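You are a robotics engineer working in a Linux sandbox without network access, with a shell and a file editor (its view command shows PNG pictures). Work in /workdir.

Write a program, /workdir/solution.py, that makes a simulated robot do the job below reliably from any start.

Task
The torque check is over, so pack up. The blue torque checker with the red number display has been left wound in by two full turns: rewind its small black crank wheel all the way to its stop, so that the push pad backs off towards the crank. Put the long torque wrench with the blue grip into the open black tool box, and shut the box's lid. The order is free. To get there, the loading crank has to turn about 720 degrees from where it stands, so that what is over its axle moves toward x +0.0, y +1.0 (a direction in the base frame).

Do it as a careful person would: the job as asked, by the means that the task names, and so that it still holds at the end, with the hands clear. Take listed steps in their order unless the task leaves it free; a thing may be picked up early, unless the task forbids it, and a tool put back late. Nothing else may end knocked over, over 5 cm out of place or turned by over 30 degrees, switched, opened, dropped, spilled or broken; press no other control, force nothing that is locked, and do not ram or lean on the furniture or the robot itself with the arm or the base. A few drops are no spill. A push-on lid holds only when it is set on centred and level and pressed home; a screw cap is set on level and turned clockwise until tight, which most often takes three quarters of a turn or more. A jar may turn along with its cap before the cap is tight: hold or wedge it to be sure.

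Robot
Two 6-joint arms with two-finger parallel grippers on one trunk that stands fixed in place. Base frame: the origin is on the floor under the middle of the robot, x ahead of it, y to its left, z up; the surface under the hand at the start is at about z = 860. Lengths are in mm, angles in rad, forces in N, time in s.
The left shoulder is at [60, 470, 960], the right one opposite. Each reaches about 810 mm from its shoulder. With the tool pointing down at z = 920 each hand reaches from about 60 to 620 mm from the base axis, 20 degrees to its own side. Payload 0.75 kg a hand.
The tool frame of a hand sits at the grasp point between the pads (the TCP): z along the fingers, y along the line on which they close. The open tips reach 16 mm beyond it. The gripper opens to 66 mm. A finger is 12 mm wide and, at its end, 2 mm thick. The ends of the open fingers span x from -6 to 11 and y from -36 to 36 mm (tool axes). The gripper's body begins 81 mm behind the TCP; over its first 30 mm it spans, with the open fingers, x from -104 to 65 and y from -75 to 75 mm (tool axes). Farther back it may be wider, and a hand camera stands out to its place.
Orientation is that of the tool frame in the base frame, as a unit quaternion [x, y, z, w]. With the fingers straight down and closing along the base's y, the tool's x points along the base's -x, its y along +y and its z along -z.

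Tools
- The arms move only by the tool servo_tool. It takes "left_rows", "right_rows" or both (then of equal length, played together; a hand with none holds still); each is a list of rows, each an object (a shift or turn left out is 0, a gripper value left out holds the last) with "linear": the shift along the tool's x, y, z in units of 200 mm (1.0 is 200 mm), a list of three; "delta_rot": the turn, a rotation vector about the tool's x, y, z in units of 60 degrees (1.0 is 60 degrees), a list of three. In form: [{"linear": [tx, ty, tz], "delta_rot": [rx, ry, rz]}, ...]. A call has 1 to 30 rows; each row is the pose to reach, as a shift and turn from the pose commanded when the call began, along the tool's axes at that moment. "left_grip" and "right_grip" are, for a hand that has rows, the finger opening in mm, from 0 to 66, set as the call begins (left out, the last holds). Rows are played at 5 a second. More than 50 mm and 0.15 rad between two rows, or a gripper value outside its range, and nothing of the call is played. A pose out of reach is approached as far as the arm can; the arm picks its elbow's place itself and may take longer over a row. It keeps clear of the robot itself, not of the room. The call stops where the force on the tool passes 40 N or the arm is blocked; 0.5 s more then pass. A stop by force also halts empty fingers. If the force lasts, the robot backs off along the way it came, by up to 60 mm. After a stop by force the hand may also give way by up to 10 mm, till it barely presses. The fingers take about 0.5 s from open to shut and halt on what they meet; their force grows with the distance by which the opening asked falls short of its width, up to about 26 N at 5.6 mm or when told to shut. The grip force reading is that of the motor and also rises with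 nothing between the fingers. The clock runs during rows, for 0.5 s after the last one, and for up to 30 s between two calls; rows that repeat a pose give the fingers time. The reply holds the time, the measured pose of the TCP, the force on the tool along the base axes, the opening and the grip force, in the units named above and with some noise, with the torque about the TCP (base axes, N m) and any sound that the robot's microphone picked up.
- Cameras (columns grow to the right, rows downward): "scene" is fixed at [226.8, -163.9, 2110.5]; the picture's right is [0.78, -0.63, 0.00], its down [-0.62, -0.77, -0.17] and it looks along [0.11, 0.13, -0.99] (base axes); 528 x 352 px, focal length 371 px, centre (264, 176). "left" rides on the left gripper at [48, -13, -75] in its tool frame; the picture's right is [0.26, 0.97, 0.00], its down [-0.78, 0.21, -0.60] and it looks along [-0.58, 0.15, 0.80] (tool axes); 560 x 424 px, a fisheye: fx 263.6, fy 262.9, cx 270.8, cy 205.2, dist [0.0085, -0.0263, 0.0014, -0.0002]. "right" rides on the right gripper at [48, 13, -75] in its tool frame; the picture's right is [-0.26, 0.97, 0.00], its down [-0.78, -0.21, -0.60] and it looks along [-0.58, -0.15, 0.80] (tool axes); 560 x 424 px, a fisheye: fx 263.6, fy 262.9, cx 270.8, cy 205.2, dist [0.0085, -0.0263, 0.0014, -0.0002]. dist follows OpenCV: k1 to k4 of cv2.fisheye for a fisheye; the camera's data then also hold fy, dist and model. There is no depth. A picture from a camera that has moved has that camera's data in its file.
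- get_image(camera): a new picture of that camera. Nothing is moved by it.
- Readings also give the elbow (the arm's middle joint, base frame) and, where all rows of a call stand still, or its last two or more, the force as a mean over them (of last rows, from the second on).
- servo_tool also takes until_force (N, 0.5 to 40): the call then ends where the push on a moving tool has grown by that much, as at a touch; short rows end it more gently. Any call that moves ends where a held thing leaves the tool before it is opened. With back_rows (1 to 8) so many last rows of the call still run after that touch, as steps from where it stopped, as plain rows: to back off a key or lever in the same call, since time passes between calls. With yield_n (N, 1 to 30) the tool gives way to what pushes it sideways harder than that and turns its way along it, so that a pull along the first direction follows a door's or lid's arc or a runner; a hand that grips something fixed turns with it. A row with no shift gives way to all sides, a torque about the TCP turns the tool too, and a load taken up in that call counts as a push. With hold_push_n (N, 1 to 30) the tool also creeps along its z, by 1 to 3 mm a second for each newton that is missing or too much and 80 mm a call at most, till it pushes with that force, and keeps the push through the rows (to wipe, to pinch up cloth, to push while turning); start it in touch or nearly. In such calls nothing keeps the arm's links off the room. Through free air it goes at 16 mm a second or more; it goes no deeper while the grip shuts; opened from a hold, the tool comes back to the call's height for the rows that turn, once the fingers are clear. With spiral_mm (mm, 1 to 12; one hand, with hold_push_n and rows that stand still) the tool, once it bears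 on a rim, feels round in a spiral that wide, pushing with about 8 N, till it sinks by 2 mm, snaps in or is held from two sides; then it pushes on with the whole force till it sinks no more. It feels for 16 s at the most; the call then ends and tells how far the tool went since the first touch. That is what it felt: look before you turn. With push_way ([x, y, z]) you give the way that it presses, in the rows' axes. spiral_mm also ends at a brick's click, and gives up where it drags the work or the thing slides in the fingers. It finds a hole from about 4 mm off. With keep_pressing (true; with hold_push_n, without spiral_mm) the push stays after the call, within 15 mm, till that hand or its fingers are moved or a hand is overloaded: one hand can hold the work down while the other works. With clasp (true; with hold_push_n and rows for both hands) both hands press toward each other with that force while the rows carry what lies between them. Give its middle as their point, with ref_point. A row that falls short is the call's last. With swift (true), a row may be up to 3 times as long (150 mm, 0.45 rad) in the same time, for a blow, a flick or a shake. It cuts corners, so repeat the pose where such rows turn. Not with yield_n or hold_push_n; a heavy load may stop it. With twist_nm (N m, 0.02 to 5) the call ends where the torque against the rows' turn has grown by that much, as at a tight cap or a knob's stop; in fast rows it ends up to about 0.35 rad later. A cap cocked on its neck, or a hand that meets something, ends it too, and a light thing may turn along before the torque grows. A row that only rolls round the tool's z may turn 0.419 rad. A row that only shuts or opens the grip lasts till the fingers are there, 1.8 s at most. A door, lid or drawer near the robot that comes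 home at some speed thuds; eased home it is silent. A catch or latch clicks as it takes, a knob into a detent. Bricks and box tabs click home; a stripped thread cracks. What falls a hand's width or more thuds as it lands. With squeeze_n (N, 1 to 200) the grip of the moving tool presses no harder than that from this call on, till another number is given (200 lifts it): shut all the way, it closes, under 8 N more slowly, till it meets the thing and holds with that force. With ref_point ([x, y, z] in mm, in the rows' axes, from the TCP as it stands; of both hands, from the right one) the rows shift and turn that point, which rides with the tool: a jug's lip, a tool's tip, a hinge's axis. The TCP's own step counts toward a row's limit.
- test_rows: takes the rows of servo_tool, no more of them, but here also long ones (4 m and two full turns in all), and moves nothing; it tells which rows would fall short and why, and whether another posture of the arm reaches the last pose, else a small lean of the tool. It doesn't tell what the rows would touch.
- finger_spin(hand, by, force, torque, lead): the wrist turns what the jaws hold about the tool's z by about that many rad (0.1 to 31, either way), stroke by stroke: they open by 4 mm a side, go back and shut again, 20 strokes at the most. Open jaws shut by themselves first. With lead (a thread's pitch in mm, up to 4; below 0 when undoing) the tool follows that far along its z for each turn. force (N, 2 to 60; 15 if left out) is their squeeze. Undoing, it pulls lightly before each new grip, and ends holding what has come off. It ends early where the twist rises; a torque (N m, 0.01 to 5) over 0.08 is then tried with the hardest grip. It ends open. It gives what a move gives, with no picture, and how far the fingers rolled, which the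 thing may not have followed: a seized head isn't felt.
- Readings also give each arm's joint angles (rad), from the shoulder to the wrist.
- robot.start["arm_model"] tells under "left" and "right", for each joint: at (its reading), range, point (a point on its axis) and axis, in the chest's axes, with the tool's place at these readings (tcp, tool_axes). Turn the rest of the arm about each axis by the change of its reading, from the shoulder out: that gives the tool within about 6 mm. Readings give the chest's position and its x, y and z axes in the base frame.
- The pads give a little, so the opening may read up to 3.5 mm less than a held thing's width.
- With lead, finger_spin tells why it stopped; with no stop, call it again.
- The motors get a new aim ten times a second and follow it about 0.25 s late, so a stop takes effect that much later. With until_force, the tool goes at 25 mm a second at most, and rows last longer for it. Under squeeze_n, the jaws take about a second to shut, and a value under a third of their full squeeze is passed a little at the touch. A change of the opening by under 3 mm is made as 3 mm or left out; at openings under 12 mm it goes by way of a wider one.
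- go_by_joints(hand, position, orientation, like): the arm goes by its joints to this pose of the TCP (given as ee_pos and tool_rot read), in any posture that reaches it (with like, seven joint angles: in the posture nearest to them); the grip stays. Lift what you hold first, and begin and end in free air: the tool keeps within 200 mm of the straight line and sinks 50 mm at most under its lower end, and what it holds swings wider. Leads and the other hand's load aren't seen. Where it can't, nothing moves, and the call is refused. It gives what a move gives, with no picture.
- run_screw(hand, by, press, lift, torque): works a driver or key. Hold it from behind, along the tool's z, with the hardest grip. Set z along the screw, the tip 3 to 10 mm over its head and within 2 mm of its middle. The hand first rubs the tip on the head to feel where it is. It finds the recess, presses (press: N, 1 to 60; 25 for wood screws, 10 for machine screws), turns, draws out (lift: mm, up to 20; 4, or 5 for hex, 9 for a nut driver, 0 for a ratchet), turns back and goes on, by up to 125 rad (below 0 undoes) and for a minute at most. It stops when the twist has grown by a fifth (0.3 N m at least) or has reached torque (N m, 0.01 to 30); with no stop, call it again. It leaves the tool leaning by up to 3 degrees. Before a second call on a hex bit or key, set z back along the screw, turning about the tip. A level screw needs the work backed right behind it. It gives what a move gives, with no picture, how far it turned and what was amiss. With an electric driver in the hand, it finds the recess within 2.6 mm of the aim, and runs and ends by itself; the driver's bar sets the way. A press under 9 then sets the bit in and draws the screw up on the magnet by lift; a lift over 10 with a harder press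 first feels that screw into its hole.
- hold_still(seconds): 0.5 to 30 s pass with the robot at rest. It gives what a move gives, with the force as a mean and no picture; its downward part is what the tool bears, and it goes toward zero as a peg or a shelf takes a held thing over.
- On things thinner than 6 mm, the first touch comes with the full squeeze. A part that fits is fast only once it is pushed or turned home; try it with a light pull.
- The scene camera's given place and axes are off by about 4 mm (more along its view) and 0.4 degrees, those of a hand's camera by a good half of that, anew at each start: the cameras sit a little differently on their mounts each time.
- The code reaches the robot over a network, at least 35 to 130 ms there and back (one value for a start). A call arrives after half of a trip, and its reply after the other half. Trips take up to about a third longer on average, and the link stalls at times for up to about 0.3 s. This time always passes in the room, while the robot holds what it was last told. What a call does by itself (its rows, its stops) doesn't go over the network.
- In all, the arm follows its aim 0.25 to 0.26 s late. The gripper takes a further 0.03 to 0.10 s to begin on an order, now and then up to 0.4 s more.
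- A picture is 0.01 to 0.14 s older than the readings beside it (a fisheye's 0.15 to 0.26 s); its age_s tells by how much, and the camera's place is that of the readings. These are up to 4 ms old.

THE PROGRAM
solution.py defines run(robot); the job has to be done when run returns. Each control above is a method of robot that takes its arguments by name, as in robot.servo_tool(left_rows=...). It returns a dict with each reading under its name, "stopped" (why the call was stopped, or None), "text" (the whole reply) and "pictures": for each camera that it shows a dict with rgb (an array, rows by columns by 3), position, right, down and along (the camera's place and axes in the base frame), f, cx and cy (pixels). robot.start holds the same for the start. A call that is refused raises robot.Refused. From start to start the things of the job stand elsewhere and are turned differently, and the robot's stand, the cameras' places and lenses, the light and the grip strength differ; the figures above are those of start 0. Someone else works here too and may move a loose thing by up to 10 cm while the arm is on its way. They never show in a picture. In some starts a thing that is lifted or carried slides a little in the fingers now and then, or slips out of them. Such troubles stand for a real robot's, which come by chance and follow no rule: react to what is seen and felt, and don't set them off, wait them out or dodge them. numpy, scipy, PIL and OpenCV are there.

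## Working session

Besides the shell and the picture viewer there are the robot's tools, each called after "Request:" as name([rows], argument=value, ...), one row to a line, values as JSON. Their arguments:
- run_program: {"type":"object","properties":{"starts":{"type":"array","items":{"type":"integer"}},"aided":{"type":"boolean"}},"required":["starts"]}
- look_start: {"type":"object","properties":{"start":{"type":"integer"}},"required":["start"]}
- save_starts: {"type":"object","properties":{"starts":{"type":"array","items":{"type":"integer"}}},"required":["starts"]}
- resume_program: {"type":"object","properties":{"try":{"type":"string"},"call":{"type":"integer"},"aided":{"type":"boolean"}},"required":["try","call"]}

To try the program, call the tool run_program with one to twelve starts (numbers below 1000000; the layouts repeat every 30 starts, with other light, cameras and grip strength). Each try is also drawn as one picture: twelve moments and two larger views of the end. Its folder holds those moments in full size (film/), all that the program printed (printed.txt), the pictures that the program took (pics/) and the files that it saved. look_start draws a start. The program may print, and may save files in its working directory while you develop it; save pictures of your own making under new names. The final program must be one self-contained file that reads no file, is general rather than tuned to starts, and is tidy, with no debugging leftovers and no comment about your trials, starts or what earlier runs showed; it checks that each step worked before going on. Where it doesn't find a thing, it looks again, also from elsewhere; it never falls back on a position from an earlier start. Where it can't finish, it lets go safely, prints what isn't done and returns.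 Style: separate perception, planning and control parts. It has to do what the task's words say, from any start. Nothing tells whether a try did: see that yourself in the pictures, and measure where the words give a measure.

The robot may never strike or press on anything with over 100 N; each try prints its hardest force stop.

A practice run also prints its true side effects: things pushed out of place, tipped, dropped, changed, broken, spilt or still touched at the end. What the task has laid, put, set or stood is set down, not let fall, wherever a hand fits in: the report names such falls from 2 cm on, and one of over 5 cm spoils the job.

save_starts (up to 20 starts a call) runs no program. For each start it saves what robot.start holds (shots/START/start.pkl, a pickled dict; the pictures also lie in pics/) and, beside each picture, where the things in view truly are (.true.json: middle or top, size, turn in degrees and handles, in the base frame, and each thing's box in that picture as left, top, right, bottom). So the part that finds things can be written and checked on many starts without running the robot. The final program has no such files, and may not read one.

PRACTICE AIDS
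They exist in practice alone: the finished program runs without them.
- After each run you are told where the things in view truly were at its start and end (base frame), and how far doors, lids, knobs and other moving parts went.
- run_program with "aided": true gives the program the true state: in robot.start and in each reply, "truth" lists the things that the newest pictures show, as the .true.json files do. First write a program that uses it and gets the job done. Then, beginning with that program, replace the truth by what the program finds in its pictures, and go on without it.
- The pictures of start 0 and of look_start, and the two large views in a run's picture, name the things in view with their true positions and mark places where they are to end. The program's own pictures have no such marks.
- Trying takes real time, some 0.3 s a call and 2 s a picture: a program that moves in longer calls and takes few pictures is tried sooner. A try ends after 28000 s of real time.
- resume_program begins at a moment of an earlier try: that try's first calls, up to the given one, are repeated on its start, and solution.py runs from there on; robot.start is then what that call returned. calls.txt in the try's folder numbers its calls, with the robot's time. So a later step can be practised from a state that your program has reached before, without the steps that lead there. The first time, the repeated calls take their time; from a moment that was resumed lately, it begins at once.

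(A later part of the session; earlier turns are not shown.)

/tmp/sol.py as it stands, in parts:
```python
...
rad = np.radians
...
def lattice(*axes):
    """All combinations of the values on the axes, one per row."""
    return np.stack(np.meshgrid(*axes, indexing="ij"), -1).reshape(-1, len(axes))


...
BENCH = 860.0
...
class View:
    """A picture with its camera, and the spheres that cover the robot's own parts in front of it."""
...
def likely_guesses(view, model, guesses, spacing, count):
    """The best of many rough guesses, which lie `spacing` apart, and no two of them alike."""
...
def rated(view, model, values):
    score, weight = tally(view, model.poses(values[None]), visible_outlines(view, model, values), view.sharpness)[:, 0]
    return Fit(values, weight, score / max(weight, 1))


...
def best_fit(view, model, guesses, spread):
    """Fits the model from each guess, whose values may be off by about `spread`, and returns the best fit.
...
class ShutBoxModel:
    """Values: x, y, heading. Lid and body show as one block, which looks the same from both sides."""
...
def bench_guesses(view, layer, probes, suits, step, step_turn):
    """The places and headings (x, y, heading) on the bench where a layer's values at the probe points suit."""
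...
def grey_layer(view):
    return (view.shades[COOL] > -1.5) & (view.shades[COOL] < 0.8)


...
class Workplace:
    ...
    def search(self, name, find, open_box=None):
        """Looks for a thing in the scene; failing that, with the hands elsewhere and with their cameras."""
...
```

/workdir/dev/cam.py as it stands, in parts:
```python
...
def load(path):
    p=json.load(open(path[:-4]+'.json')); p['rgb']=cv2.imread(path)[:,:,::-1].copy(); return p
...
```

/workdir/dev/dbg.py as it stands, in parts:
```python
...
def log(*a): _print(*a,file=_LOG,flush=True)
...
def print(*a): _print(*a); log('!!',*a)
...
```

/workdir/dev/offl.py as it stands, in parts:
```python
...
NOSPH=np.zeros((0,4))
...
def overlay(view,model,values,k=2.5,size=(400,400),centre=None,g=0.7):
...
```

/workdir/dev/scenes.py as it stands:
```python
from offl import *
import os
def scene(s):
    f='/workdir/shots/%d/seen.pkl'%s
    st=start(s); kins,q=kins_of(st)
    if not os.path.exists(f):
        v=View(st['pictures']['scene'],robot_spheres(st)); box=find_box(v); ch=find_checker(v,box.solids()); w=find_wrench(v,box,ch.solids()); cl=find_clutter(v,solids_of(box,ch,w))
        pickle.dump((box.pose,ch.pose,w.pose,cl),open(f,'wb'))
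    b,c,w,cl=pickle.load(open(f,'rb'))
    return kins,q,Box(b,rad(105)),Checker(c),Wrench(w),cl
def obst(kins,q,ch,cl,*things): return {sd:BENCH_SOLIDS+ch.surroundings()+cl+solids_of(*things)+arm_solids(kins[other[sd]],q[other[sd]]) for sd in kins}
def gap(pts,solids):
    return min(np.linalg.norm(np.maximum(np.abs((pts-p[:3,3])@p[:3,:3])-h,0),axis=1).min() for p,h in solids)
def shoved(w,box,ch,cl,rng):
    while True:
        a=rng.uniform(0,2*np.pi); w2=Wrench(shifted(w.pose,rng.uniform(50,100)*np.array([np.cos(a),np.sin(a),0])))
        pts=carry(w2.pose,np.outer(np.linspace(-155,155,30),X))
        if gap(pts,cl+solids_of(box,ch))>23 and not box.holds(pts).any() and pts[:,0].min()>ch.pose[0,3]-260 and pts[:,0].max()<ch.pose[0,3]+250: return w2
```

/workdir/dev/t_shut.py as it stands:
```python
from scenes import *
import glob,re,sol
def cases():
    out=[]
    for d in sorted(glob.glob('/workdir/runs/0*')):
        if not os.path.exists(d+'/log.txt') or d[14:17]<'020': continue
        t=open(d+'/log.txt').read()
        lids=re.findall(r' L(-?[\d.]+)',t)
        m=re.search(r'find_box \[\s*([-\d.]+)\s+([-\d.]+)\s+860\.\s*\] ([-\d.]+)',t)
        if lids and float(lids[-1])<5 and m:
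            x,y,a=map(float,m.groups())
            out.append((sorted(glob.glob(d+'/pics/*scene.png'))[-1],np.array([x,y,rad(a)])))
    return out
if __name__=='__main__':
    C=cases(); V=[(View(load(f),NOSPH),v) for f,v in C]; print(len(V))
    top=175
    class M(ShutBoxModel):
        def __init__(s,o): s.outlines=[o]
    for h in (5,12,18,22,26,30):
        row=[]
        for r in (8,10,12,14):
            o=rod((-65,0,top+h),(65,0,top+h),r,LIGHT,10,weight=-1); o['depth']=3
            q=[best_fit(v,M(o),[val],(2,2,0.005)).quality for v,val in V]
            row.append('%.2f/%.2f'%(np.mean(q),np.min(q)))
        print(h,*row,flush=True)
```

View /tmp/a.png

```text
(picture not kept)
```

```bash
cd /workdir; cat src/c_perception.py; ls dev
```

```text
# ======================================================================================
# Perception: outlines of the things are fitted to the edges in the pictures
# ======================================================================================

COOL, BLUE, LIGHT = range(3)
MARK = np.dtype([("at", "f4", 3), ("along", "f4", 3), ("out", "f4", 3), ("faces", "f4", (2, 3)),
                 ("radius", "f4"), ("depth", "f4"), ("shade", "i4"), ("weight", "f4")])


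def marks(at, along, out, shade, weight=1.0, faces=0, radius=0, depth=25):
    """Places on an outline where a shade is stronger inside than outside (weaker if weight < 0).

    The outline runs `radius` beside `at`, on the side `out`, and the inside is at least `depth` wide.
    Where the normals of two `faces` are given, it is an outline only while just one of them is seen.
    """
    made = np.zeros(len(at), MARK)
    for name, value in zip(MARK.names, (at, along, out, faces, radius, depth, shade, weight)):
        made[name] = value
    return made


def edge(start, end, out, shade, count, **options):
    start, end = np.array(start, float), np.array(end, float)
    part = (np.arange(count)[:, None] + 0.5) / count
    return marks(start + part * (end - start), unit(end - start), out, shade, **options)


def rod(start, end, radius, shade, count, **options):
    side, options = np.cross(Z, np.subtract(end, start)), {"radius": radius, "depth": radius, **options}
    return np.concatenate([edge(start, end, way * side, shade, count, **options) for way in (-1, 1)])


def rod_end(middle, radius, facing, shade, count, with_face=True, **options):
    """The round edge at an end of a rod that lies along x; the shade may or may not cover the end's face."""
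    radial = turn(X, np.arange(count) * 2 * np.pi / count) @ Z
    faces = np.stack([radial, np.broadcast_to(facing * X if with_face else -Z, radial.shape)], 1)
    return marks(middle + radius * radial, np.cross(X, radial), facing * X + with_face * radial, shade,
                 faces=faces, **options)


def block_outline(extent, shade, spacing, rounding=0.0, **options):
    low, high = np.reshape(extent, (3, 2)).T + np.array([[rounding], [-rounding]])
    made = []
    for axis, first, second in lattice(range(3), (-1, 1), (-1, 1)):
        faces = np.eye(3)[[axis - 1, axis - 2]] * [[first], [second]]
        start = np.where(faces.sum(0) > 0, high, low)
        length = high[axis] - low[axis]
        made.append(edge(start, start + length * np.eye(3)[axis], faces.sum(0), shade, int(np.ceil(length / spacing)),
                         faces=faces, radius=rounding, **options))
    return np.concatenate(made)


def patch_outline(middle, half_a, half_b, shade, counts, **options):
    """The border of a flat rectangle."""
    sides = ((half_a, half_b, counts[0]), (half_b, half_a, counts[1]))
    return np.concatenate([edge(middle + out - along, middle + out + along, out, shade, count, **options)
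                           for along, across, count in sides for out in (-across, across)])


def crosses(eye, points, solids, spheres):
    """Tells for each point whether a solid or a sphere lies between it and the eye."""
    rays, hit = points - eye, np.zeros(len(points), bool)
    for pose, half in solids:
        start, ray = (eye - pose[:3, 3]) @ pose[:3, :3], rays @ pose[:3, :3] + 1e-9
        near, far = np.sort([(-half - start) / ray, (half - start) / ray], axis=0)
        hit |= np.maximum(near.max(1), 0) < np.minimum(far.min(1), 1)
    offsets = spheres[:, :3] - eye
    part = np.clip(rays @ offsets.T / (rays ** 2).sum(1)[:, None], 0, 1)
    return hit | (np.linalg.norm(part[..., None] * rays[:, None] - offsets, axis=-1) < spheres[:, 3]).any(1)


def white_balanced(rgb):
    """The picture without its colour cast, which shows on the many grey things in a view of the whole scene."""
    red, _, blue = np.moveaxis(cv2.blur(rgb, (3, 3)) + 1, -1, 0)
    ratios, cast = (blue / red)[(red > 25) & (red < 240)], 0.94
    for tolerance in (0.3, 0.15):
        cast = np.median(np.append(ratios[np.abs(np.log(ratios / cast)) < tolerance], cast))
    return rgb * np.float32([cast ** 0.5, 1, cast ** -0.5])


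class View:
    """A picture with its camera, and the spheres that cover the robot's own parts in front of it."""
    FISHEYE_CIRCLE = 1.03

    def __init__(self, picture, robot_spheres):
        self.picture, self.robot_spheres = picture, robot_spheres
        self.pose = frame(picture["position"], np.column_stack([picture[k] for k in ("right", "down", "along")]))
        self.fisheye = picture.get("model") == "fisheye"
        self.reaches, self.sharpness = ((14, 9, 6, 4, 2.5), 2) if self.fisheye else ((4, 3, 2, 1.5), 1.2)
        rgb = picture["rgb"].astype(np.float32)
        rgb = rgb if self.fisheye else white_balanced(rgb)
        self.rgb = rgb = rgb * np.float32(170 / max(np.percentile(rgb.mean(2), 85), 90))
        cool = rgb[..., 2] - rgb[..., 0]
        self.shades = np.stack([cool / 22, np.clip(cool - 4, 0, 50) / 10, np.sqrt(rgb.mean(2)) / 0.9])
        self.blurred = {}

    def pixels(self, points):
        """Columns and rows of points in the camera's frame."""
        x, y, z = np.moveaxis(points, -1, 0)
        camera = self.picture
        if self.fisheye:
            off_axis = np.hypot(x, y) + 1e-6
            angle = np.arctan2(off_axis, z)
            scale = angle * np.polyval([*camera["dist"][::-1], 1], angle ** 2) / off_axis
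        else:
            scale = 1 / np.maximum(z, 1)
        return camera["cx"] + camera["f"] * scale * x, camera["cy"] + camera.get("fy", camera["f"]) * scale * y

    def shows(self, column, row):
        height, width = self.shades.shape[1:]
        inside = (column > 1) & (column < width - 2) & (row > 1) & (row < height - 2)
        if self.fisheye:
            camera = self.picture
            inside &= np.hypot(column - camera["cx"], row - camera["cy"]) < self.FISHEYE_CIRCLE * camera["f"]
        return inside

    def sample(self, shade, column, row, blur):
        if blur not in self.blurred:
            self.blurred[blur] = np.vstack([cv2.GaussianBlur(layer, (0, 0), blur) for layer in self.shades])
        return cv2.remap(self.blurred[blur], np.float32(column), np.float32(row + shade * self.shades.shape[1]),
                         cv2.INTER_LINEAR)

    def look_up(self, layer, points):
        """A layer's values at points in the base frame; 0 outside the picture."""
        column, row = self.pixels(carry(np.linalg.inv(self.pose), points))
        shown = self.shows(column, row)
        return layer[np.int32(row * shown + 0.5), np.int32(column * shown + 0.5)] * shown

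    def flanks(self, poses, outline, reach):
        """The pixels `reach` inside and outside each mark for each pose, and the weights of the marks in view."""
        seen = np.float32(np.linalg.inv(self.pose) @ poses)
        axes = np.swapaxes(seen[:, :3, :3], 1, 2)
        rays = outline["at"] + (axes @ seen[:, :3, 3:])[:, None, :, 0]
        across = unit(np.cross(outline["along"], rays)).astype(np.float32)
        across *= np.where(np.einsum("nmi,mi->nm", across, outline["out"]) < 0, -1, 1)[..., None]
        step = np.linalg.norm(rays, axis=-1) * np.float32(reach / self.picture["f"])
        inside, outside = (np.array(self.pixels((rays + across * (outline["radius"] + offset)[..., None]) @ axes))
                           for offset in (-np.minimum(step, outline["depth"]), step))
        counts = np.einsum("nmi,mki->nmk", rays, outline["faces"]).prod(-1) <= 0
        return inside, outside, counts * self.shows(*inside) * self.shows(*outside) * np.abs(outline["weight"])

    def agreement(self, poses, outline, reach):
        """For each pose and mark: the contrast found within `reach` pixels (-1 to 1), and the mark's weight."""
        *flanks, weight = self.flanks(poses, outline, reach)
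        inside, outside = (self.sample(outline["shade"], *pixels, max(0.6, reach / 2.5)) for pixels in flanks)
        contrast = (inside - outside) * np.sign(outline["weight"])
        return contrast / (np.abs(contrast) + 1), weight

    def misses(self, poses, outline, reach):
        """For each pose, by how many pixels the marks miss the edges that lie within `reach` at the first pose."""
        inside, outside, weight = self.flanks(poses, outline, 1)
        at, normal = (inside + outside) / 2, unit((outside - inside)[:, 0].T).T
        offsets = np.arange(-reach, reach + 0.1, 0.25)
        before, after = (self.sample(outline["shade"], *(at[:, :1] + normal[:, None] * (offsets[:, None] + side)), 0.6)
                         for side in (-0.8, 0.8))
        contrast = (before - after) * np.sign(outline["weight"])
        found = offsets[contrast.argmax(0)]
        clear = (weight[0] > 0) & (contrast.max(0) > 0.4) & (np.abs(found) < reach)
        return (np.einsum("inm,im->nm", at - at[:, :1], normal) - found)[:, clear]

    def unhidden(self, pose, outline, solids):
        """The marks that neither the solids nor the robot hide."""
        eye, points = self.pose[:3, 3], carry(pose, outline["at"])
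        points = points + unit(eye - points) * (14 + 1.5 * outline["radius"][:, None])
        return outline[~crosses(eye, points, solids, self.robot_spheres)]


@dataclass(frozen=True)
class Fit:
    """Fitted values, the weight of the marks in view, and how well these agree with the picture."""
    values: np.ndarray
    weight: float
    quality: float

    @property
    def merit(self):
        return self.weight * (self.quality - 0.15)


def tally(view, poses, outlines, reach):
    """For each guess, its summed agreement and the summed weight; `poses` holds all guesses for each outline."""
    total = np.zeros((2, len(poses[0])))
    for part_poses, outline in zip(poses, outlines):
        if len(outline):
            contrast, weight = view.agreement(part_poses, outline, reach)
            total += (contrast * weight).sum(1), weight.sum(1)
    return total


def likely_guesses(view, model, guesses, spacing, count):
    """The best of many rough guesses, which lie `spacing` apart, and no two of them alike."""
    if not len(guesses):
        return []
    outlines = [outline[::2] for outline in model.outlines]
    score = np.concatenate([tally(view, model.poses(some), outlines, view.reaches[0])[0]
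                            for some in np.array_split(guesses, 1 + len(guesses) // 2000)])
    best = []
    for _ in range(count):
        best.append(guesses[np.argmax(score)])
        score[(np.abs(guesses - best[-1]) <= 2.5 * np.array(spacing)).all(1)] = -np.inf
    return best


def visible_outlines(view, model, values):
    solids = model.solids(values)
    return [view.unhidden(pose, outline, solids) for pose, outline in zip(model.poses(values), model.outlines)]


def rated(view, model, values):
    score, weight = tally(view, model.poses(values[None]), visible_outlines(view, model, values), view.sharpness)[:, 0]
    return Fit(values, weight, score / max(weight, 1))


def close_in(view, model, guess, spread, reaches):
    """Improves a guess by drawing ever closer samples around the best ones so far."""
    rng = np.random.default_rng(0)
    mean, scatter, free = guess, np.diag(spread ** 2), np.count_nonzero(spread)
    count = 250 * free
    for reach in reaches:
        outlines = visible_outlines(view, model, mean)
        for _ in range(2 + free // 2):
            samples = rng.multivariate_normal(mean, scatter, count, method="eigh")
            score = tally(view, model.poses(samples), outlines, reach)[0]
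            score -= 0.15 * (((samples - guess) / np.maximum(spread, 1e-9)) ** 2).sum(1)
            best = samples[np.argsort(-score)[:5 * free]]
            scatter = 0.3 * scatter + 0.7 * (best - mean).T @ (best - mean) / len(best)
            mean, count = best.mean(0), 40 * free
    return mean


def snap(view, model, guess, spread, start):
    """Draws the outlines on to the nearest edges by robust least squares, with the guess as a prior."""
    nudges = np.vstack([np.zeros(len(guess)), 0.01 * np.eye(len(guess))])
    change = (start - guess) / np.maximum(spread, 1e-9)
    for reach in np.repeat(view.reaches[1:], 3):
        parts = zip(model.poses(guess + (change + nudges) * spread),
                    visible_outlines(view, model, guess + change * spread))
        miss = np.hstack([np.empty((len(nudges), 0))]
                         + [view.misses(poses, outline, reach) for poses, outline in parts if len(outline)])
        slope = (miss[1:] - miss[0]) / 0.01
        weighted = slope / (1 + (3 * miss[0] / reach) ** 2)
        change -= np.linalg.solve(weighted @ slope.T + np.eye(len(guess)), weighted @ miss[0] + change)
    return guess + change * spread


def best_fit(view, model, guesses, spread):
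    """Fits the model from each guess, whose values may be off by about `spread`, and returns the best fit.

    Blur widens the reach of a fit but hides thin lines, so it is tried both with and without.
    """
    fits, spread = [], np.array(spread, float)
    for guess in np.array(guesses, float):
        starts = [close_in(view, model, guess, spread, reaches) for reaches in (view.reaches, view.reaches[-2:])]
        start = max(starts, key=lambda values: rated(view, model, values).merit)
        fits.append(rated(view, model, snap(view, model, guess, spread, start)))
    return max(fits, key=lambda fit: fit.merit, default=Fit(None, 0.0, 0.0))
cam.py
dbg.py
kin.py
lib0.py
mk_carry.py
none.py
offl.py
scenes.py
t_41.py
t_a.py
t_b.py
t_bend.py
t_blank.py
t_box.py
t_boxq.py
t_c.py
t_cal.py
t_cal2.py
t_cal3.py
t_cal4.py
t_chk.py
t_col.py
t_crank.py
t_d.py
t_dbg.py
t_find.py
t_find2.py
t_grey.py
t_grey2.py
t_half.py
t_held.py
t_held2.py
t_held3.py
t_held4.py
t_held5.py
t_held6.py
t_in.py
t_in2.py
t_lag.py
t_lint.py
t_look.py
t_look2.py
t_marg.py
t_off.py
t_phantom.py
t_pl5.py
t_pl9.py
t_plan.py
t_probe.py
t_rand.py
t_reg.py
t_shut.py
t_shut2.py
t_sight.py
t_still.py
t_weak.py
t_wr.py
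t_x.py
t_x2.py
t_zoom.py
x_back.py
x_bal.py
x_crank.py
x_fr.py
x_fr2.py
x_hold.py
x_in.py
x_lay.py
x_lid.py
x_rim.py
x_views.py
```

```bash
cd /workdir/dev; cat t_shut2.py | head -50; cat > t_161.py <<'E'
from offl import *
p=load('/workdir/runs/043_start161/pics/126_scene.png'); v=View(p,NOSPH)
m=ShutBoxModel()
ims=[overlay(v,m,(410,115.6,rad(88.8)),k=3.2,size=(620,620),centre=(300,262),g=0.8),overlay(v,m,(323.5,118,rad(89.6)),k=3.2,size=(620,620),centre=(300,262),g=0.8)]
cv2.imwrite('/tmp/a.png',np.hstack(ims))
for g in [(410,115.6,rad(88.8)),(323.5,118,rad(89.6))]:
    print(rated(v,m,np.array(g)), best_fit(v,m,[g],(12,12,0.08)),best_fit(v,m,[g],(4,4,0.02)))
E
python t_161.py
```

```text
from t_shut import *
def fb(f,last):
    fits=[]; bf=sol.best_fit
    sol.best_fit=lambda *a:(fits.append(bf(*a)),fits[-1])[1]
    r=sol.find_box(View(load(f),NOSPH),last); sol.best_fit=bf
    return '%s qo %.2f qs %.2f r %.2f'%('None' if r is None else '%s %.1f L%.0f'%((r.pose[:2,3]-last.pose[:2,3]).round(),np.degrees(wrap(heading(r.pose)-heading(last.pose))),np.degrees(r.lid)),fits[0].quality,fits[1].quality,fits[1].quality/fits[0].quality)
for f,v in cases():
    last=Box(flat_pose(v[0],v[1],BENCH,v[2]),rad(105))
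    print(f[14:26],fb(f,last),'|',fb(f[:-13]+'000_scene.png',last),flush=True)
Fit(values=array([410.  , 115.6 ,   1.55]), weight=np.float64(87.20000457763672), quality=np.float64(0.3683233942684527)) Fit(values=array([410.09, 117.67,   1.57]), weight=np.float64(106.20000457763672), quality=np.float64(0.30483151143830817)) Fit(values=array([409.99, 115.45,   1.55]), weight=np.float64(87.20000457763672), quality=np.float64(0.37008896031043936))
Fit(values=array([323.5 , 118.  ,   1.56]), weight=np.float64(87.20000457763672), quality=np.float64(0.05084555910203781)) Fit(values=array([337.49, 117.76,   1.56]), weight=np.float64(87.20000457763672), quality=np.float64(0.2866760812107009)) Fit(values=array([318.99, 118.07,   1.56]), weight=np.float64(87.20000457763672), quality=np.float64(0.32424413221285064))
```

View /tmp/a.png

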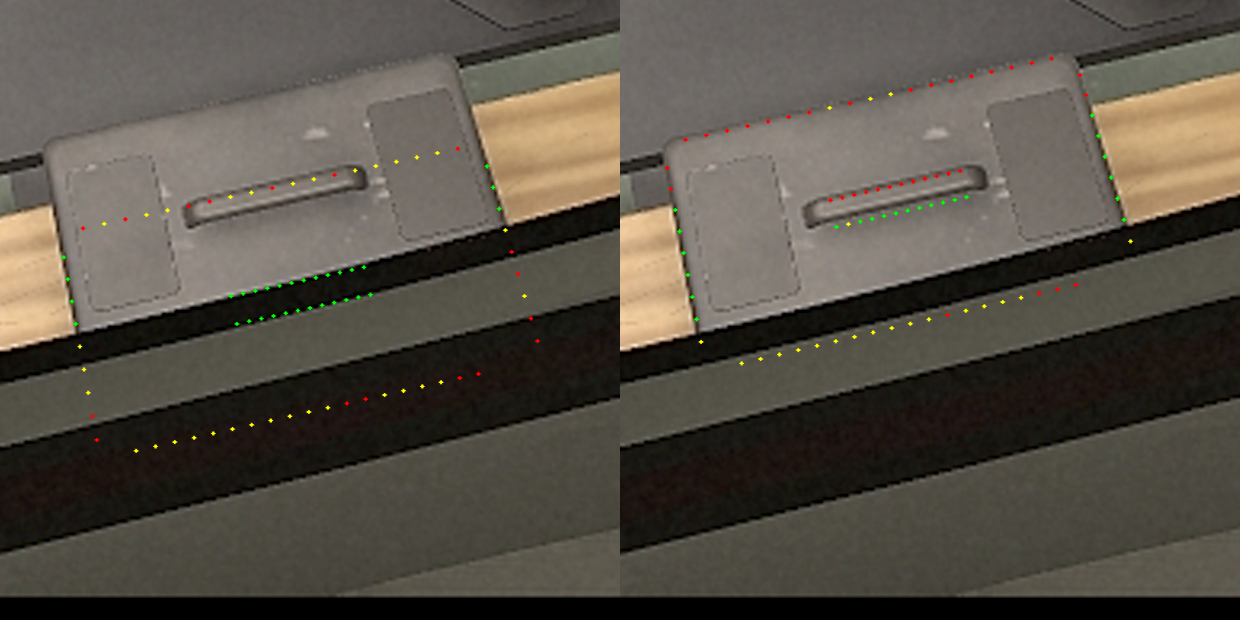

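```bash
cd /workdir/dev; cat t_shut.py | head -40; cat dbg.py; ls -d ../runs/* | wc -l; du -sh ../runs; ls ../runs | awk -F_ '{print $1}' | uniq -c | tail -22 | tr '\n' ' '
```

```text
from scenes import *
import glob,re,sol
def cases():
    out=[]
    for d in sorted(glob.glob('/workdir/runs/0*')):
        if not os.path.exists(d+'/log.txt') or d[14:17]<'020': continue
        t=open(d+'/log.txt').read()
        lids=re.findall(r' L(-?[\d.]+)',t)
        m=re.search(r'find_box \[\s*([-\d.]+)\s+([-\d.]+)\s+860\.\s*\] ([-\d.]+)',t)
        if lids and float(lids[-1])<5 and m:
            x,y,a=map(float,m.groups())
            out.append((sorted(glob.glob(d+'/pics/*scene.png'))[-1],np.array([x,y,rad(a)])))
    return out
if __name__=='__main__':
    C=cases(); V=[(View(load(f),NOSPH),v) for f,v in C]; print(len(V))
    top=175
    class M(ShutBoxModel):
        def __init__(s,o): s.outlines=[o]
    for h in (5,12,18,22,26,30):
        row=[]
        for r in (8,10,12,14):
            o=rod((-65,0,top+h),(65,0,top+h),r,LIGHT,10,weight=-1); o['depth']=3
            q=[best_fit(v,M(o),[val],(2,2,0.005)).quality for v,val in V]
            row.append('%.2f/%.2f'%(np.mean(q),np.min(q)))
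        print(h,*row,flush=True)


# ---------------- development logging (not part of the final program) ----------------
import sys, traceback
np.set_printoptions(precision=1,suppress=True,linewidth=250)
_LOG=open('log.txt','w')
_print=print
def log(*a): _print(*a,file=_LOG,flush=True)
KNOWN={}; NCALL=[0]
def _note(rep):
    t=rep.get('truth')
    if t:
        if isinstance(t,dict): t=t.get('things',t)
        KNOWN.update({x['name']:x for x in t})
def _state(arm):
    if not KNOWN: return ''
    w=KNOWN.get('torque wrench'); b=KNOWN.get('tool box'); l=KNOWN.get('tool box lid'); c=KNOWN.get('loading crank')
    s=''
    if w: s+=' W%s %.0f/%.0f p%.0f'%([int(v) for v in w['centre']],w['yaw'],w['tilt'],np.degrees(np.arcsin(np.clip((w['foot_top_z'][1]-w['foot_top_z'][0]-27)/332,0,1))))
    if b: s+=' B%s %.0f L%.1f'%([int(v) for v in b['centre'][:2]],b['yaw'],l['now'] if l else -1)
    if c and arm.side=='left' and np.linalg.norm(arm.pose[:3,3]-c['pivot'])<150: s=' C%.1f peg%s'%(720-c['now'],carry(np.linalg.inv(arm.pose),np.array(c['handles'],float))[0])
    return s
_p=Arm._play
def _play(self,commands,**o):
    NCALL[0]+=1
    if NCALL[0]>520: raise SystemExit
    r=_p(self,commands,**o); _note(self.reading); R=self.reading
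    st=[f.name for f in traceback.extract_stack()[:-1] if f.name not in('run','_run','_run_module_as_main','is_done','carry_out','work','attempt','_attempt','follow','<module>','_run_code','_run_module_code','run_path','main')][-3:]
    ex=[l for l in R['text'].split('\n') if not l.startswith(('left','right','chest','time_s','stops so far'))]
    log('%.0f'%R['time_s'],self.side[0],'>'.join(st),len(commands),self.pose[:3,3],'o%.1f'%self.opening,'F',np.array(R[self.side+'_force']).round().astype(int),'e%.2f'%self.kin.elbow_bend(self.joints),_state(self),*[e[:90] for e in ex])
    return r
Arm._play=_play
import pickle
_LAGS=open('lags.pkl','wb'); _at=Arm.attempt
def _attempt(self,poses,*a,**k):
    q0=self.joints; r=_at(self,poses,*a,**k)
    st=[f.name for f in traceback.extract_stack()[:-1]][-5:]
    pickle.dump((self.side,st,r,q0,self.kin.joints(np.array(poses)),self.kin.joints(self.commanded),self.joints,self.sense.copy(),self.opening,self.pose,np.array(self.reading[self.side+'_force'])),_LAGS); _LAGS.flush()
    return r
Arm.attempt=_attempt
_LAST=[None]
_bf=best_fit
def best_fit(*a):
    f=_bf(*a); _LAST.append(f); return f
def _wrap(name):
    fn=globals()[name]
    def g(*a,**k):
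        if name=='plan_pick' and traceback.extract_stack()[-2].name=='plan_sliding': return fn(*a,**k)
        del _LAST[:]; r=fn(*a,**k); fits=['w%.0f q%.2f %s'%(f.weight,f.quality,'' if f.values is None or name.startswith('find') else np.array2string(f.values,precision=2)) for f in _LAST]
        d=r
        if isinstance(r,(Box,Wrench,Checker)): d='%s %.1f %s'%(r.pose[:3,3],np.degrees(heading(r.pose)),'lid %.0f'%np.degrees(r.lid) if isinstance(r,Box) else '')
        elif name=='sight_crank' and r: d='%s a%.0f true %s'%(r[0].pose[:3,3],np.degrees(r[1]),KNOWN.get('loading crank',{}).get('pivot'))
        elif name=='held_wrench_droop': d='%.0f'%np.degrees(r)
        elif name=='plan_cranking': d='%.0f %s %s'%(r[0],r[1],np.degrees(r[2]))
        elif name in('plan_pick',) and r[1]: d='%.0f %s z%s x%s'%(r[0],r[1],np.array2string(r[2][:3,2],precision=2),r[2][:3,0])
        elif name=='plan_sliding': d='%.0f %s'%(r[0],r[1] and (r[1],r[2][0][:3,3],r[2][0][:3,2],r[2][1]))
        elif name.startswith('plan') and r[1]: d='%.0f %s %s z%s'%(r[0],r[1],r[2][[0,-1],:3,3].round().tolist(),r[2][0,:3,2])
        log('  #',name,d,*fits); return r
    globals()[name]=g
for _n in 'find_box find_checker find_wrench sight_crank sight_lying_wrench held_wrench_offset held_wrench_droop plan_pick plan_sliding plan_tipping plan_pressing plan_cranking'.split(): _wrap(_n)
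def print(*a): _print(*a); log('!!',*a)
_run=run
def run(robot):
    _note(robot.start); _run(robot)
137
1.8G	../runs
      6 020       1 021       1 022       1 023       1 024       1 025       1 026       1 027       1 028       1 029       1 030       6 031       8 032       8 033       8 036       8 037       8 038       8 039       1 040       1 041       6 042      12 043 
```

```bash
cd /workdir/dev; cat > t_shut3.py <<'E'
from offl import *
from t_shut import cases
import sys
def fits(f,v):
    view=View(load(f),NOSPH); shut=ShutBoxModel(); step,step_turn=18,rad(7.5)
    probes = lattice((-130, 0, 130), (-50, 50), [BENCH + 80])
    places = bench_guesses(view, grey_layer(view), probes, lambda grey: grey.mean(1) > 0.8, step, step_turn)
    near = (np.linalg.norm(places[:, :2] - v[:2], axis=1) < 120) & (np.cos(places[:, 2] - v[2]) > 0.8)
    nar=best_fit(view,shut,[v],(4,4,0.02)); wide=best_fit(view,shut,[v],(12,12,0.08))
    oth=[best_fit(view,shut,[g],(12,12,0.08)) for g in likely_guesses(view, shut, places[near], (step, step, step_turn), 3)]
    d=lambda f:np.linalg.norm(f.values[:2]-v[:2])
    far=max([o for o in oth+[wide] if d(o)>14],key=lambda f:f.quality,default=None)
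    nr=max([o for o in oth if d(o)<=14],key=lambda f:f.quality,default=None)
    return 'nar %.2f w%3.0f d%2.0f wide %.2f d%2.0f srch %s far %s'%(nar.quality,nar.weight,d(nar),wide.quality,d(wide),'%.2f'%nr.quality if nr else ' -- ','%.2f d%3.0f'%(far.quality,d(far)) if far else '   --    ')
C=cases(); k=int(sys.argv[1])
for f,v in C[k::2]:
    s=int(f.split('start')[1].split('/')[0])
    print('%2d'%(s%30),f[14:26],fits(f,v),'| OPEN',fits(f[:-13]+'000_scene.png',v),flush=True)
E
(OMP_NUM_THREADS=1 python t_shut3.py 0 > /tmp/s0.txt &  OMP_NUM_THREADS=1 python t_shut3.py 1 > /tmp/s1.txt; wait); sort -n /tmp/s0.txt /tmp/s1.txt
```

```text
 0 032_start30/ nar 0.50 w 87 d 3 wide 0.50 d 3 srch 0.50 far 0.30 d 70 | OPEN nar 0.12 w 87 d 6 wide 0.12 d 6 srch 0.13 far 0.32 d 68
 0 037_start60/ nar 0.55 w 87 d 1 wide 0.54 d 1 srch 0.55 far 0.23 d109 | OPEN nar 0.18 w 87 d 3 wide 0.19 d13 srch 0.19 far 0.30 d 78
 0 043_start150 nar 0.54 w 87 d 0 wide 0.55 d 0 srch 0.56 far    --     | OPEN nar 0.14 w 87 d 2 wide 0.14 d 9 srch 0.14 far 0.25 d 87
 1 032_start31/ nar 0.57 w 87 d 1 wide 0.57 d 1 srch 0.58 far    --     | OPEN nar 0.20 w 87 d 7 wide 0.20 d 8 srch  --  far 0.35 d 73
 1 039_start61/ nar 0.54 w 87 d 2 wide 0.54 d 2 srch 0.54 far 0.29 d114 | OPEN nar 0.09 w 87 d 4 wide 0.15 d 6 srch  --  far 0.19 d 61
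 1 043_start151 nar 0.59 w 87 d 3 wide 0.59 d 3 srch 0.59 far 0.24 d 87 | OPEN nar 0.16 w 87 d 8 wide 0.16 d17 srch  --  far 0.23 d 69
 2 032_start32/ nar 0.45 w 87 d 0 wide 0.45 d 0 srch 0.45 far 0.20 d108 | OPEN nar 0.15 w 87 d 6 wide 0.17 d 7 srch 0.15 far 0.24 d 76
 2 036_start122 nar 0.43 w 87 d 0 wide 0.43 d 1 srch 0.43 far 0.23 d 99 | OPEN nar 0.22 w106 d 5 wide 0.21 d 7 srch 0.21 far 0.28 d 75
 2 039_start62/ nar 0.54 w 87 d 1 wide 0.54 d 1 srch 0.54 far 0.26 d 90 | OPEN nar 0.15 w 87 d 4 wide 0.21 d24 srch  --  far 0.22 d108
 2 043_start152 nar 0.41 w 87 d 0 wide 0.41 d 0 srch 0.41 far 0.23 d107 | OPEN nar 0.26 w106 d 7 wide 0.26 d 8 srch 0.26 far 0.28 d 76
 3 032_start33/ nar 0.54 w 87 d 1 wide 0.55 d 1 srch 0.55 far    --     | OPEN nar 0.16 w 96 d 5 wide 0.16 d 6 srch  --  far 0.35 d 86
 3 037_start63/ nar 0.48 w 87 d 2 wide 0.49 d 2 srch 0.49 far 0.30 d102 | OPEN nar -0.02 w 87 d 0 wide 0.21 d29 srch  --  far 0.22 d 72
 3 038_start93/ nar 0.48 w 87 d 1 wide 0.48 d 1 srch 0.48 far    --     | OPEN nar 0.18 w 87 d 9 wide 0.18 d 9 srch  --  far 0.35 d 69
 3 043_start153 nar 0.52 w 87 d 1 wide 0.52 d 1 srch 0.52 far 0.28 d104 | OPEN nar -0.06 w 87 d 3 wide 0.24 d29 srch  --  far 0.25 d 31
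 4 032_start34/ nar 0.42 w 87 d 1 wide 0.42 d 1 srch 0.42 far    --     | OPEN nar 0.25 w106 d 8 wide 0.25 d13 srch 0.25 far 0.24 d 75
 4 033_start64/ nar 0.50 w 87 d 0 wide 0.50 d 0 srch 0.50 far    --     | OPEN nar 0.21 w 87 d 2 wide 0.21 d 2 srch 0.21 far 0.27 d 87
 4 036_start94/ nar 0.44 w 87 d 4 wide 0.44 d 6 srch 0.45 far    --     | OPEN nar 0.21 w 87 d 2 wide 0.23 d16 srch  --  far 0.23 d 16
 4 043_start154 nar 0.49 w 87 d 1 wide 0.49 d 1 srch 0.49 far    --     | OPEN nar 0.23 w 87 d 2 wide 0.23 d 3 srch 0.22 far 0.24 d 99
 5 031_start5/p nar 0.48 w 87 d 1 wide 0.48 d 3 srch 0.48 far 0.28 d 72 | OPEN nar 0.17 w106 d10 wide 0.18 d11 srch  --  far 0.34 d 76
 5 038_start65/ nar 0.42 w 87 d 5 wide 0.42 d 5 srch 0.42 far 0.30 d 67 | OPEN nar 0.08 w 87 d 5 wide 0.21 d38 srch  --  far 0.21 d 38
 5 039_start125 nar 0.44 w 87 d 1 wide 0.44 d 1 srch 0.44 far    --     | OPEN nar 0.19 w106 d 4 wide 0.20 d23 srch  --  far 0.29 d 75
 5 039_start95/ nar 0.44 w 87 d 2 wide 0.44 d 2 srch 0.45 far 0.27 d 49 | OPEN nar -0.00 w 87 d 0 wide 0.18 d29 srch  --  far 0.21 d 28
 5 042_start155 nar 0.49 w 87 d 1 wide 0.49 d 1 srch 0.49 far 0.32 d110 | OPEN nar 0.12 w 87 d 2 wide 0.11 d 2 srch  --  far 0.18 d 56
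 6 031_start6/p nar 0.47 w 87 d 5 wide 0.47 d 5 srch 0.47 far 0.28 d111 | OPEN nar 0.08 w 87 d10 wide 0.10 d22 srch  --  far 0.22 d 46
 6 036_start96/ nar 0.45 w 96 d 2 wide 0.45 d 2 srch 0.45 far 0.21 d117 | OPEN nar 0.08 w 96 d 2 wide 0.21 d29 srch  --  far 0.21 d 29
 6 042_start126 nar 0.51 w 87 d 2 wide 0.51 d 2 srch 0.51 far 0.25 d 83 | OPEN nar 0.17 w 87 d 7 wide 0.19 d 9 srch  --  far 0.30 d 69
 6 043_start156 nar 0.54 w 87 d 0 wide 0.55 d 0 srch 0.54 far 0.33 d 59 | OPEN nar 0.16 w 87 d 9 wide 0.16 d10 srch  --  far 0.26 d 97
 7 020_start7/p nar 0.55 w 87 d 1 wide 0.55 d 1 srch 0.55 far 0.31 d111 | OPEN nar 0.12 w 87 d 2 wide 0.12 d12 srch  --  far 0.22 d 51
 7 036_start37/ nar 0.50 w 87 d 1 wide 0.50 d 1 srch 0.50 far 0.20 d102 | OPEN nar 0.11 w 87 d 4 wide 0.15 d19 srch  --  far 0.35 d 68
 7 039_start67/ nar 0.54 w 87 d 0 wide 0.54 d 0 srch 0.55 far    --     | OPEN nar 0.16 w 87 d 2 wide 0.16 d 2 srch  --  far 0.39 d 87
 7 043_start157 nar 0.53 w 87 d 0 wide 0.53 d 0 srch 0.53 far    --     | OPEN nar 0.10 w 87 d 3 wide 0.14 d21 srch  --  far 0.35 d 87
 8 031_start8/p nar 0.54 w 87 d 2 wide 0.54 d 2 srch 0.54 far    --     | OPEN nar 0.11 w 87 d 8 wide 0.11 d 8 srch  --  far 0.35 d 78
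 8 038_start68/ nar 0.50 w 87 d 1 wide 0.50 d 1 srch 0.50 far    --     | OPEN nar 0.11 w 87 d 8 wide 0.12 d 9 srch  --  far 0.29 d106
 8 038_start98/ nar 0.41 w106 d 1 wide 0.41 d 1 srch 0.41 far    --     | OPEN nar 0.05 w106 d 6 wide 0.12 d25 srch  --  far 0.35 d 78
 8 042_start128 nar 0.44 w 87 d 2 wide 0.44 d 2 srch 0.44 far 0.27 d105 | OPEN nar -0.02 w 87 d 6 wide 0.21 d28 srch  --  far 0.21 d 28
 8 043_start158 nar 0.51 w 87 d 1 wide 0.51 d 1 srch 0.51 far    --     | OPEN nar 0.12 w 87 d 4 wide 0.15 d22 srch  --  far 0.21 d 85
 9 020_start39/ nar 0.52 w 87 d 2 wide 0.52 d 2 srch 0.52 far 0.26 d 93 | OPEN nar 0.16 w 87 d 6 wide 0.19 d24 srch  --  far 0.28 d 93
 9 031_start9/p nar 0.54 w 87 d 0 wide 0.54 d 0 srch 0.54 far 0.26 d 96 | OPEN nar 0.17 w 87 d 6 wide 0.19 d20 srch  --  far 0.29 d 92
 9 038_start69/ nar 0.52 w 87 d 1 wide 0.52 d 1 srch 0.52 far 0.30 d 95 | OPEN nar 0.19 w 87 d 6 wide 0.20 d 7 srch  --  far 0.25 d 98
 9 042_start129 nar 0.49 w 87 d 5 wide 0.49 d 5 srch 0.49 far 0.23 d 93 | OPEN nar 0.15 w 87 d 5 wide 0.18 d25 srch  --  far 0.29 d 94
 9 042_start159 nar 0.56 w 87 d 1 wide 0.57 d 1 srch 0.56 far 0.41 d 41 | OPEN nar 0.19 w 87 d 4 wide 0.20 d 5 srch  --  far 0.28 d 92
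 9 042_start99/ nar 0.52 w 87 d 1 wide 0.52 d 1 srch 0.52 far 0.26 d 96 | OPEN nar 0.18 w 87 d 5 wide 0.21 d20 srch  --  far 0.27 d 97
10 032_start40/ nar 0.57 w 87 d 0 wide 0.57 d 1 srch 0.57 far 0.26 d 97 | OPEN nar 0.20 w 87 d 4 wide 0.20 d 4 srch  --  far 0.24 d 92
10 037_start70/ nar 0.48 w 87 d 0 wide 0.48 d 0 srch 0.48 far 0.24 d101 | OPEN nar 0.23 w 87 d 7 wide 0.23 d 8 srch  --  far 0.33 d 77
10 043_start160 nar 0.57 w 87 d 0 wide 0.57 d 0 srch 0.57 far 0.22 d103 | OPEN nar 0.16 w 87 d 5 wide 0.16 d 6 srch  --  far 0.23 d 89
11 032_start41/ nar 0.41 w 87 d 2 wide 0.41 d 2 srch 0.42 far 0.22 d110 | OPEN nar 0.19 w 87 d 3 wide 0.22 d19 srch  --  far 0.27 d 80
11 033_start71/ nar 0.35 w 87 d 1 wide 0.35 d 1 srch 0.35 far    --     | OPEN nar 0.14 w 87 d 8 wide 0.16 d 8 srch 0.17 far 0.24 d 68
11 036_start131 nar 0.39 w 87 d 2 wide 0.39 d 2 srch 0.40 far    --     | OPEN nar 0.21 w 87 d 6 wide 0.21 d 6 srch 0.22 far 0.29 d 68
11 036_start41/ nar 0.42 w 87 d 3 wide 0.42 d 3 srch 0.42 far 0.21 d111 | OPEN nar 0.19 w 87 d 5 wide 0.22 d20 srch  --  far 0.27 d 81
11 043_start161 nar 0.32 w 87 d 5 wide 0.28 d14 srch  --  far 0.36 d 86 | OPEN nar 0.07 w 87 d 1 wide 0.08 d 1 srch  --  far 0.30 d 86
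12 032_start42/ nar 0.50 w 87 d 1 wide 0.50 d 1 srch 0.50 far    --     | OPEN nar 0.14 w 87 d18 wide 0.21 d36 srch  --  far 0.21 d 36
12 037_start72/ nar 0.52 w 87 d 0 wide 0.52 d 1 srch 0.52 far    --     | OPEN nar 0.16 w 87 d 7 wide 0.17 d 9 srch  --  far 0.32 d 72
12 039_start102 nar 0.52 w 87 d 0 wide 0.52 d 0 srch 0.52 far 0.29 d104 | OPEN nar 0.10 w 87 d10 wide 0.11 d16 srch  --  far 0.23 d 67
12 043_start162 nar 0.47 w 87 d 1 wide 0.46 d 1 srch 0.46 far    --     | OPEN nar 0.10 w 87 d 4 wide 0.14 d26 srch  --  far 0.33 d 90
13 033_start43/ nar 0.52 w 87 d 3 wide 0.52 d 3 srch 0.52 far 0.28 d118 | OPEN nar 0.12 w 87 d 5 wide 0.23 d37 srch  --  far 0.23 d 37
13 037_start73/ nar 0.53 w 87 d 2 wide 0.53 d 2 srch 0.53 far    --     | OPEN nar 0.20 w106 d 9 wide 0.20 d 9 srch 0.20 far 0.31 d 76
13 043_start163 nar 0.53 w 87 d 2 wide 0.53 d 2 srch 0.53 far 0.12 d 82 | OPEN nar 0.14 w 87 d 9 wide 0.24 d25 srch  --  far 0.24 d 25
14 033_start44/ nar 0.52 w 87 d 4 wide 0.52 d 4 srch 0.53 far 0.26 d106 | OPEN nar -0.03 w 87 d 3 wide 0.19 d31 srch  --  far 0.21 d 54
14 036_start104 nar 0.53 w 87 d 1 wide 0.53 d 1 srch 0.53 far    --     | OPEN nar 0.15 w 87 d14 wide 0.17 d22 srch  --  far 0.23 d 49
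14 036_start44/ nar 0.55 w 87 d 0 wide 0.55 d 0 srch 0.55 far 0.26 d105 | OPEN nar -0.03 w 87 d 3 wide 0.19 d31 srch  --  far 0.21 d 54
14 039_start74/ nar 0.52 w 87 d 1 wide 0.52 d 1 srch 0.52 far 0.15 d107 | OPEN nar 0.16 w 87 d17 wide 0.24 d25 srch  --  far 0.24 d 25
15 020_start45/ nar 0.55 w 87 d 1 wide 0.55 d 1 srch 0.55 far 0.28 d106 | OPEN nar 0.16 w 87 d 3 wide 0.17 d 3 srch 0.17 far 0.22 d 57
15 031_start15/ nar 0.58 w 87 d 1 wide 0.58 d 2 srch 0.58 far 0.26 d 91 | OPEN nar 0.18 w 87 d 1 wide 0.19 d24 srch  --  far 0.30 d 87
15 037_start75/ nar 0.52 w 87 d 1 wide 0.53 d 1 srch 0.53 far 0.26 d107 | OPEN nar 0.11 w 87 d 3 wide 0.12 d 3 srch 0.13 far 0.27 d 96
15 038_start105 nar 0.48 w 87 d 1 wide 0.48 d 1 srch 0.48 far 0.15 d115 | OPEN nar 0.10 w 87 d15 wide 0.20 d40 srch  --  far 0.20 d 34
16 033_start46/ nar 0.49 w 87 d 3 wide 0.49 d 3 srch 0.49 far    --     | OPEN nar 0.15 w 87 d 8 wide 0.19 d16 srch  --  far 0.32 d 72
16 038_start76/ nar 0.54 w 87 d 2 wide 0.55 d 2 srch 0.55 far    --     | OPEN nar 0.21 w 87 d 9 wide 0.21 d12 srch 0.21 far 0.31 d 69
17 020_start47/ nar 0.46 w 87 d 0 wide 0.46 d 0 srch 0.46 far    --     | OPEN nar 0.21 w 87 d 6 wide 0.21 d 6 srch 0.21 far 0.22 d 90
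17 037_start77/ nar 0.49 w 87 d 1 wide 0.49 d 1 srch 0.49 far    --     | OPEN nar 0.19 w 87 d 2 wide 0.22 d20 srch  --  far 0.24 d 87
18 031_start18/ nar 0.48 w 87 d 1 wide 0.48 d 1 srch 0.48 far    --     | OPEN nar 0.15 w 87 d 7 wide 0.16 d 8 srch  --  far 0.18 d115
18 038_start78/ nar 0.51 w 87 d 1 wide 0.51 d 1 srch 0.51 far 0.19 d115 | OPEN nar 0.19 w 87 d 4 wide 0.19 d 5 srch  --  far 0.26 d 79
19 033_start49/ nar 0.52 w 87 d 2 wide 0.52 d 2 srch 0.52 far 0.20 d 80 | OPEN nar 0.28 w 87 d19 wide 0.28 d20 srch  --  far 0.28 d 20
19 033_start79/ nar 0.56 w 87 d 1 wide 0.56 d 1 srch 0.56 far    --     | OPEN nar 0.12 w 87 d 7 wide 0.15 d11 srch  --  far 0.24 d 40
```

```bash
cd /workdir; python - <<'E'
import glob,re
for d in sorted(glob.glob('runs/03[6-9]*')+glob.glob('runs/04*')):
    try: L=open(d+'/log.txt').read().split('\n')
    except: continue
    on=None;seq=[];out=[]
    for l in L:
        m=re.search(r'plan_pressing (-?\d+) (\w+) \[\[.*\], \[([-\d.]+), ([-\d.]+), ([-\d.]+)\]\]',l)
        if m: on=float(m.group(5)); seq=[]; out.append(seq)
        m=re.match(r'\d+ . press \d+ \[\s*([-\d.]+)\s+([-\d.]+)\s+([-\d.]+)\s*\] o[\d.]+ F \[\s*(-?\d+)\s+(-?\d+)\s+(-?\d+)\] e([\d.]+)(.*)',l)
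        if m: seq.append((float(m.group(3))-on,int(m.group(6)),m.group(7),'click' in m.group(8),'stopped' in m.group(8)))
    print(d[5:],*['| depth %d sank %.0f Fmax %d e%s %s%s'%(-12+4*(len(s)-1),-s[-1][0],max(x[1] for x in s),s[-1][2],'click'*s[-1][3],'STOP'*s[-1][4]) for s in out[:2] if s])
E
```

```text
036_start104 | depth -4 sank -3 Fmax 13 e0.91 click
036_start122 | depth -8 sank -6 Fmax 11 e0.94 click
036_start131 | depth -12 sank -8 Fmax 10 e0.91 click
036_start37 | depth -8 sank -6 Fmax 8 e0.92 click
036_start41
036_start44 | depth -8 sank -4 Fmax 10 e0.90 click
036_start94 | depth 4 sank -1 Fmax 10 e1.07 click
036_start96 | depth -4 sank -4 Fmax 10 e1.16 click
037_start60 | depth -4 sank -4 Fmax 12 e1.17 click
037_start63 | depth -4 sank -3 Fmax 18 e0.94 click
037_start68
037_start70 | depth -4 sank -4 Fmax 10 e1.05 click
037_start72 | depth 0 sank -2 Fmax 20 e1.06 click
037_start73 | depth -8 sank -4 Fmax 10 e0.96 click
037_start75 | depth -4 sank -3 Fmax 12 e1.13 click
037_start77
038_start105
038_start65 | depth -4 sank -2 Fmax 12 e0.94 click
038_start68
038_start69 | depth -4 sank -3 Fmax 20 e0.93 click
038_start76 | depth 0 sank -5 Fmax 12 e1.05 click
038_start78 | depth -8 sank -7 Fmax 9 e0.97 click
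038_start93
038_start98 | depth -12 sank -6 Fmax 9 e0.88 click
039_start102 | depth -4 sank -5 Fmax 9 e1.12 click
039_start125 | depth 0 sank -2 Fmax 16 e1.06 click
039_start61 | depth -8 sank -7 Fmax 10 e0.93 click
039_start62 | depth -12 sank -6 Fmax 6 e0.92 
039_start67 | depth -8 sank -6 Fmax 10 e0.99 click
039_start74 | depth -4 sank -3 Fmax 10 e0.91 click
039_start95 | depth -4 sank -2 Fmax 15 e0.90 click
039_start99
040_start99
041_start99
042_start126 | depth -4 sank -4 Fmax 10 e1.20 click
042_start128 | depth 0 sank -3 Fmax 16 e1.16 click
042_start129 | depth -4 sank -4 Fmax 11 e0.96 click
042_start155 | depth 0 sank -2 Fmax 12 e1.05 click
042_start159 | depth -4 sank -3 Fmax 14 e0.97 click
042_start99 | depth -12 sank -6 Fmax 8 e0.90 
043_start150 | depth -4 sank -5 Fmax 9 e1.18 click
043_start151 | depth -8 sank -8 Fmax 9 e0.98 click
043_start152 | depth -8 sank -6 Fmax 13 e0.96 click
043_start153 | depth -12 sank -7 Fmax 8 e0.99 
043_start154 | depth 0 sank 0 Fmax 13 e1.00 click
043_start156
043_start157 | depth 0 sank -4 Fmax 22 e1.02 click
043_start158 | depth -12 sank -7 Fmax 6 e0.90 
043_start160 | depth 4 sank -4 Fmax 18 e1.08 click
043_start161 | depth 52 sank 52 Fmax 9 e1.18  | depth 52 sank 54 Fmax 8 e1.18 
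043_start162 | depth 0 sank -2 Fmax 14 e1.15 click
043_start163
```

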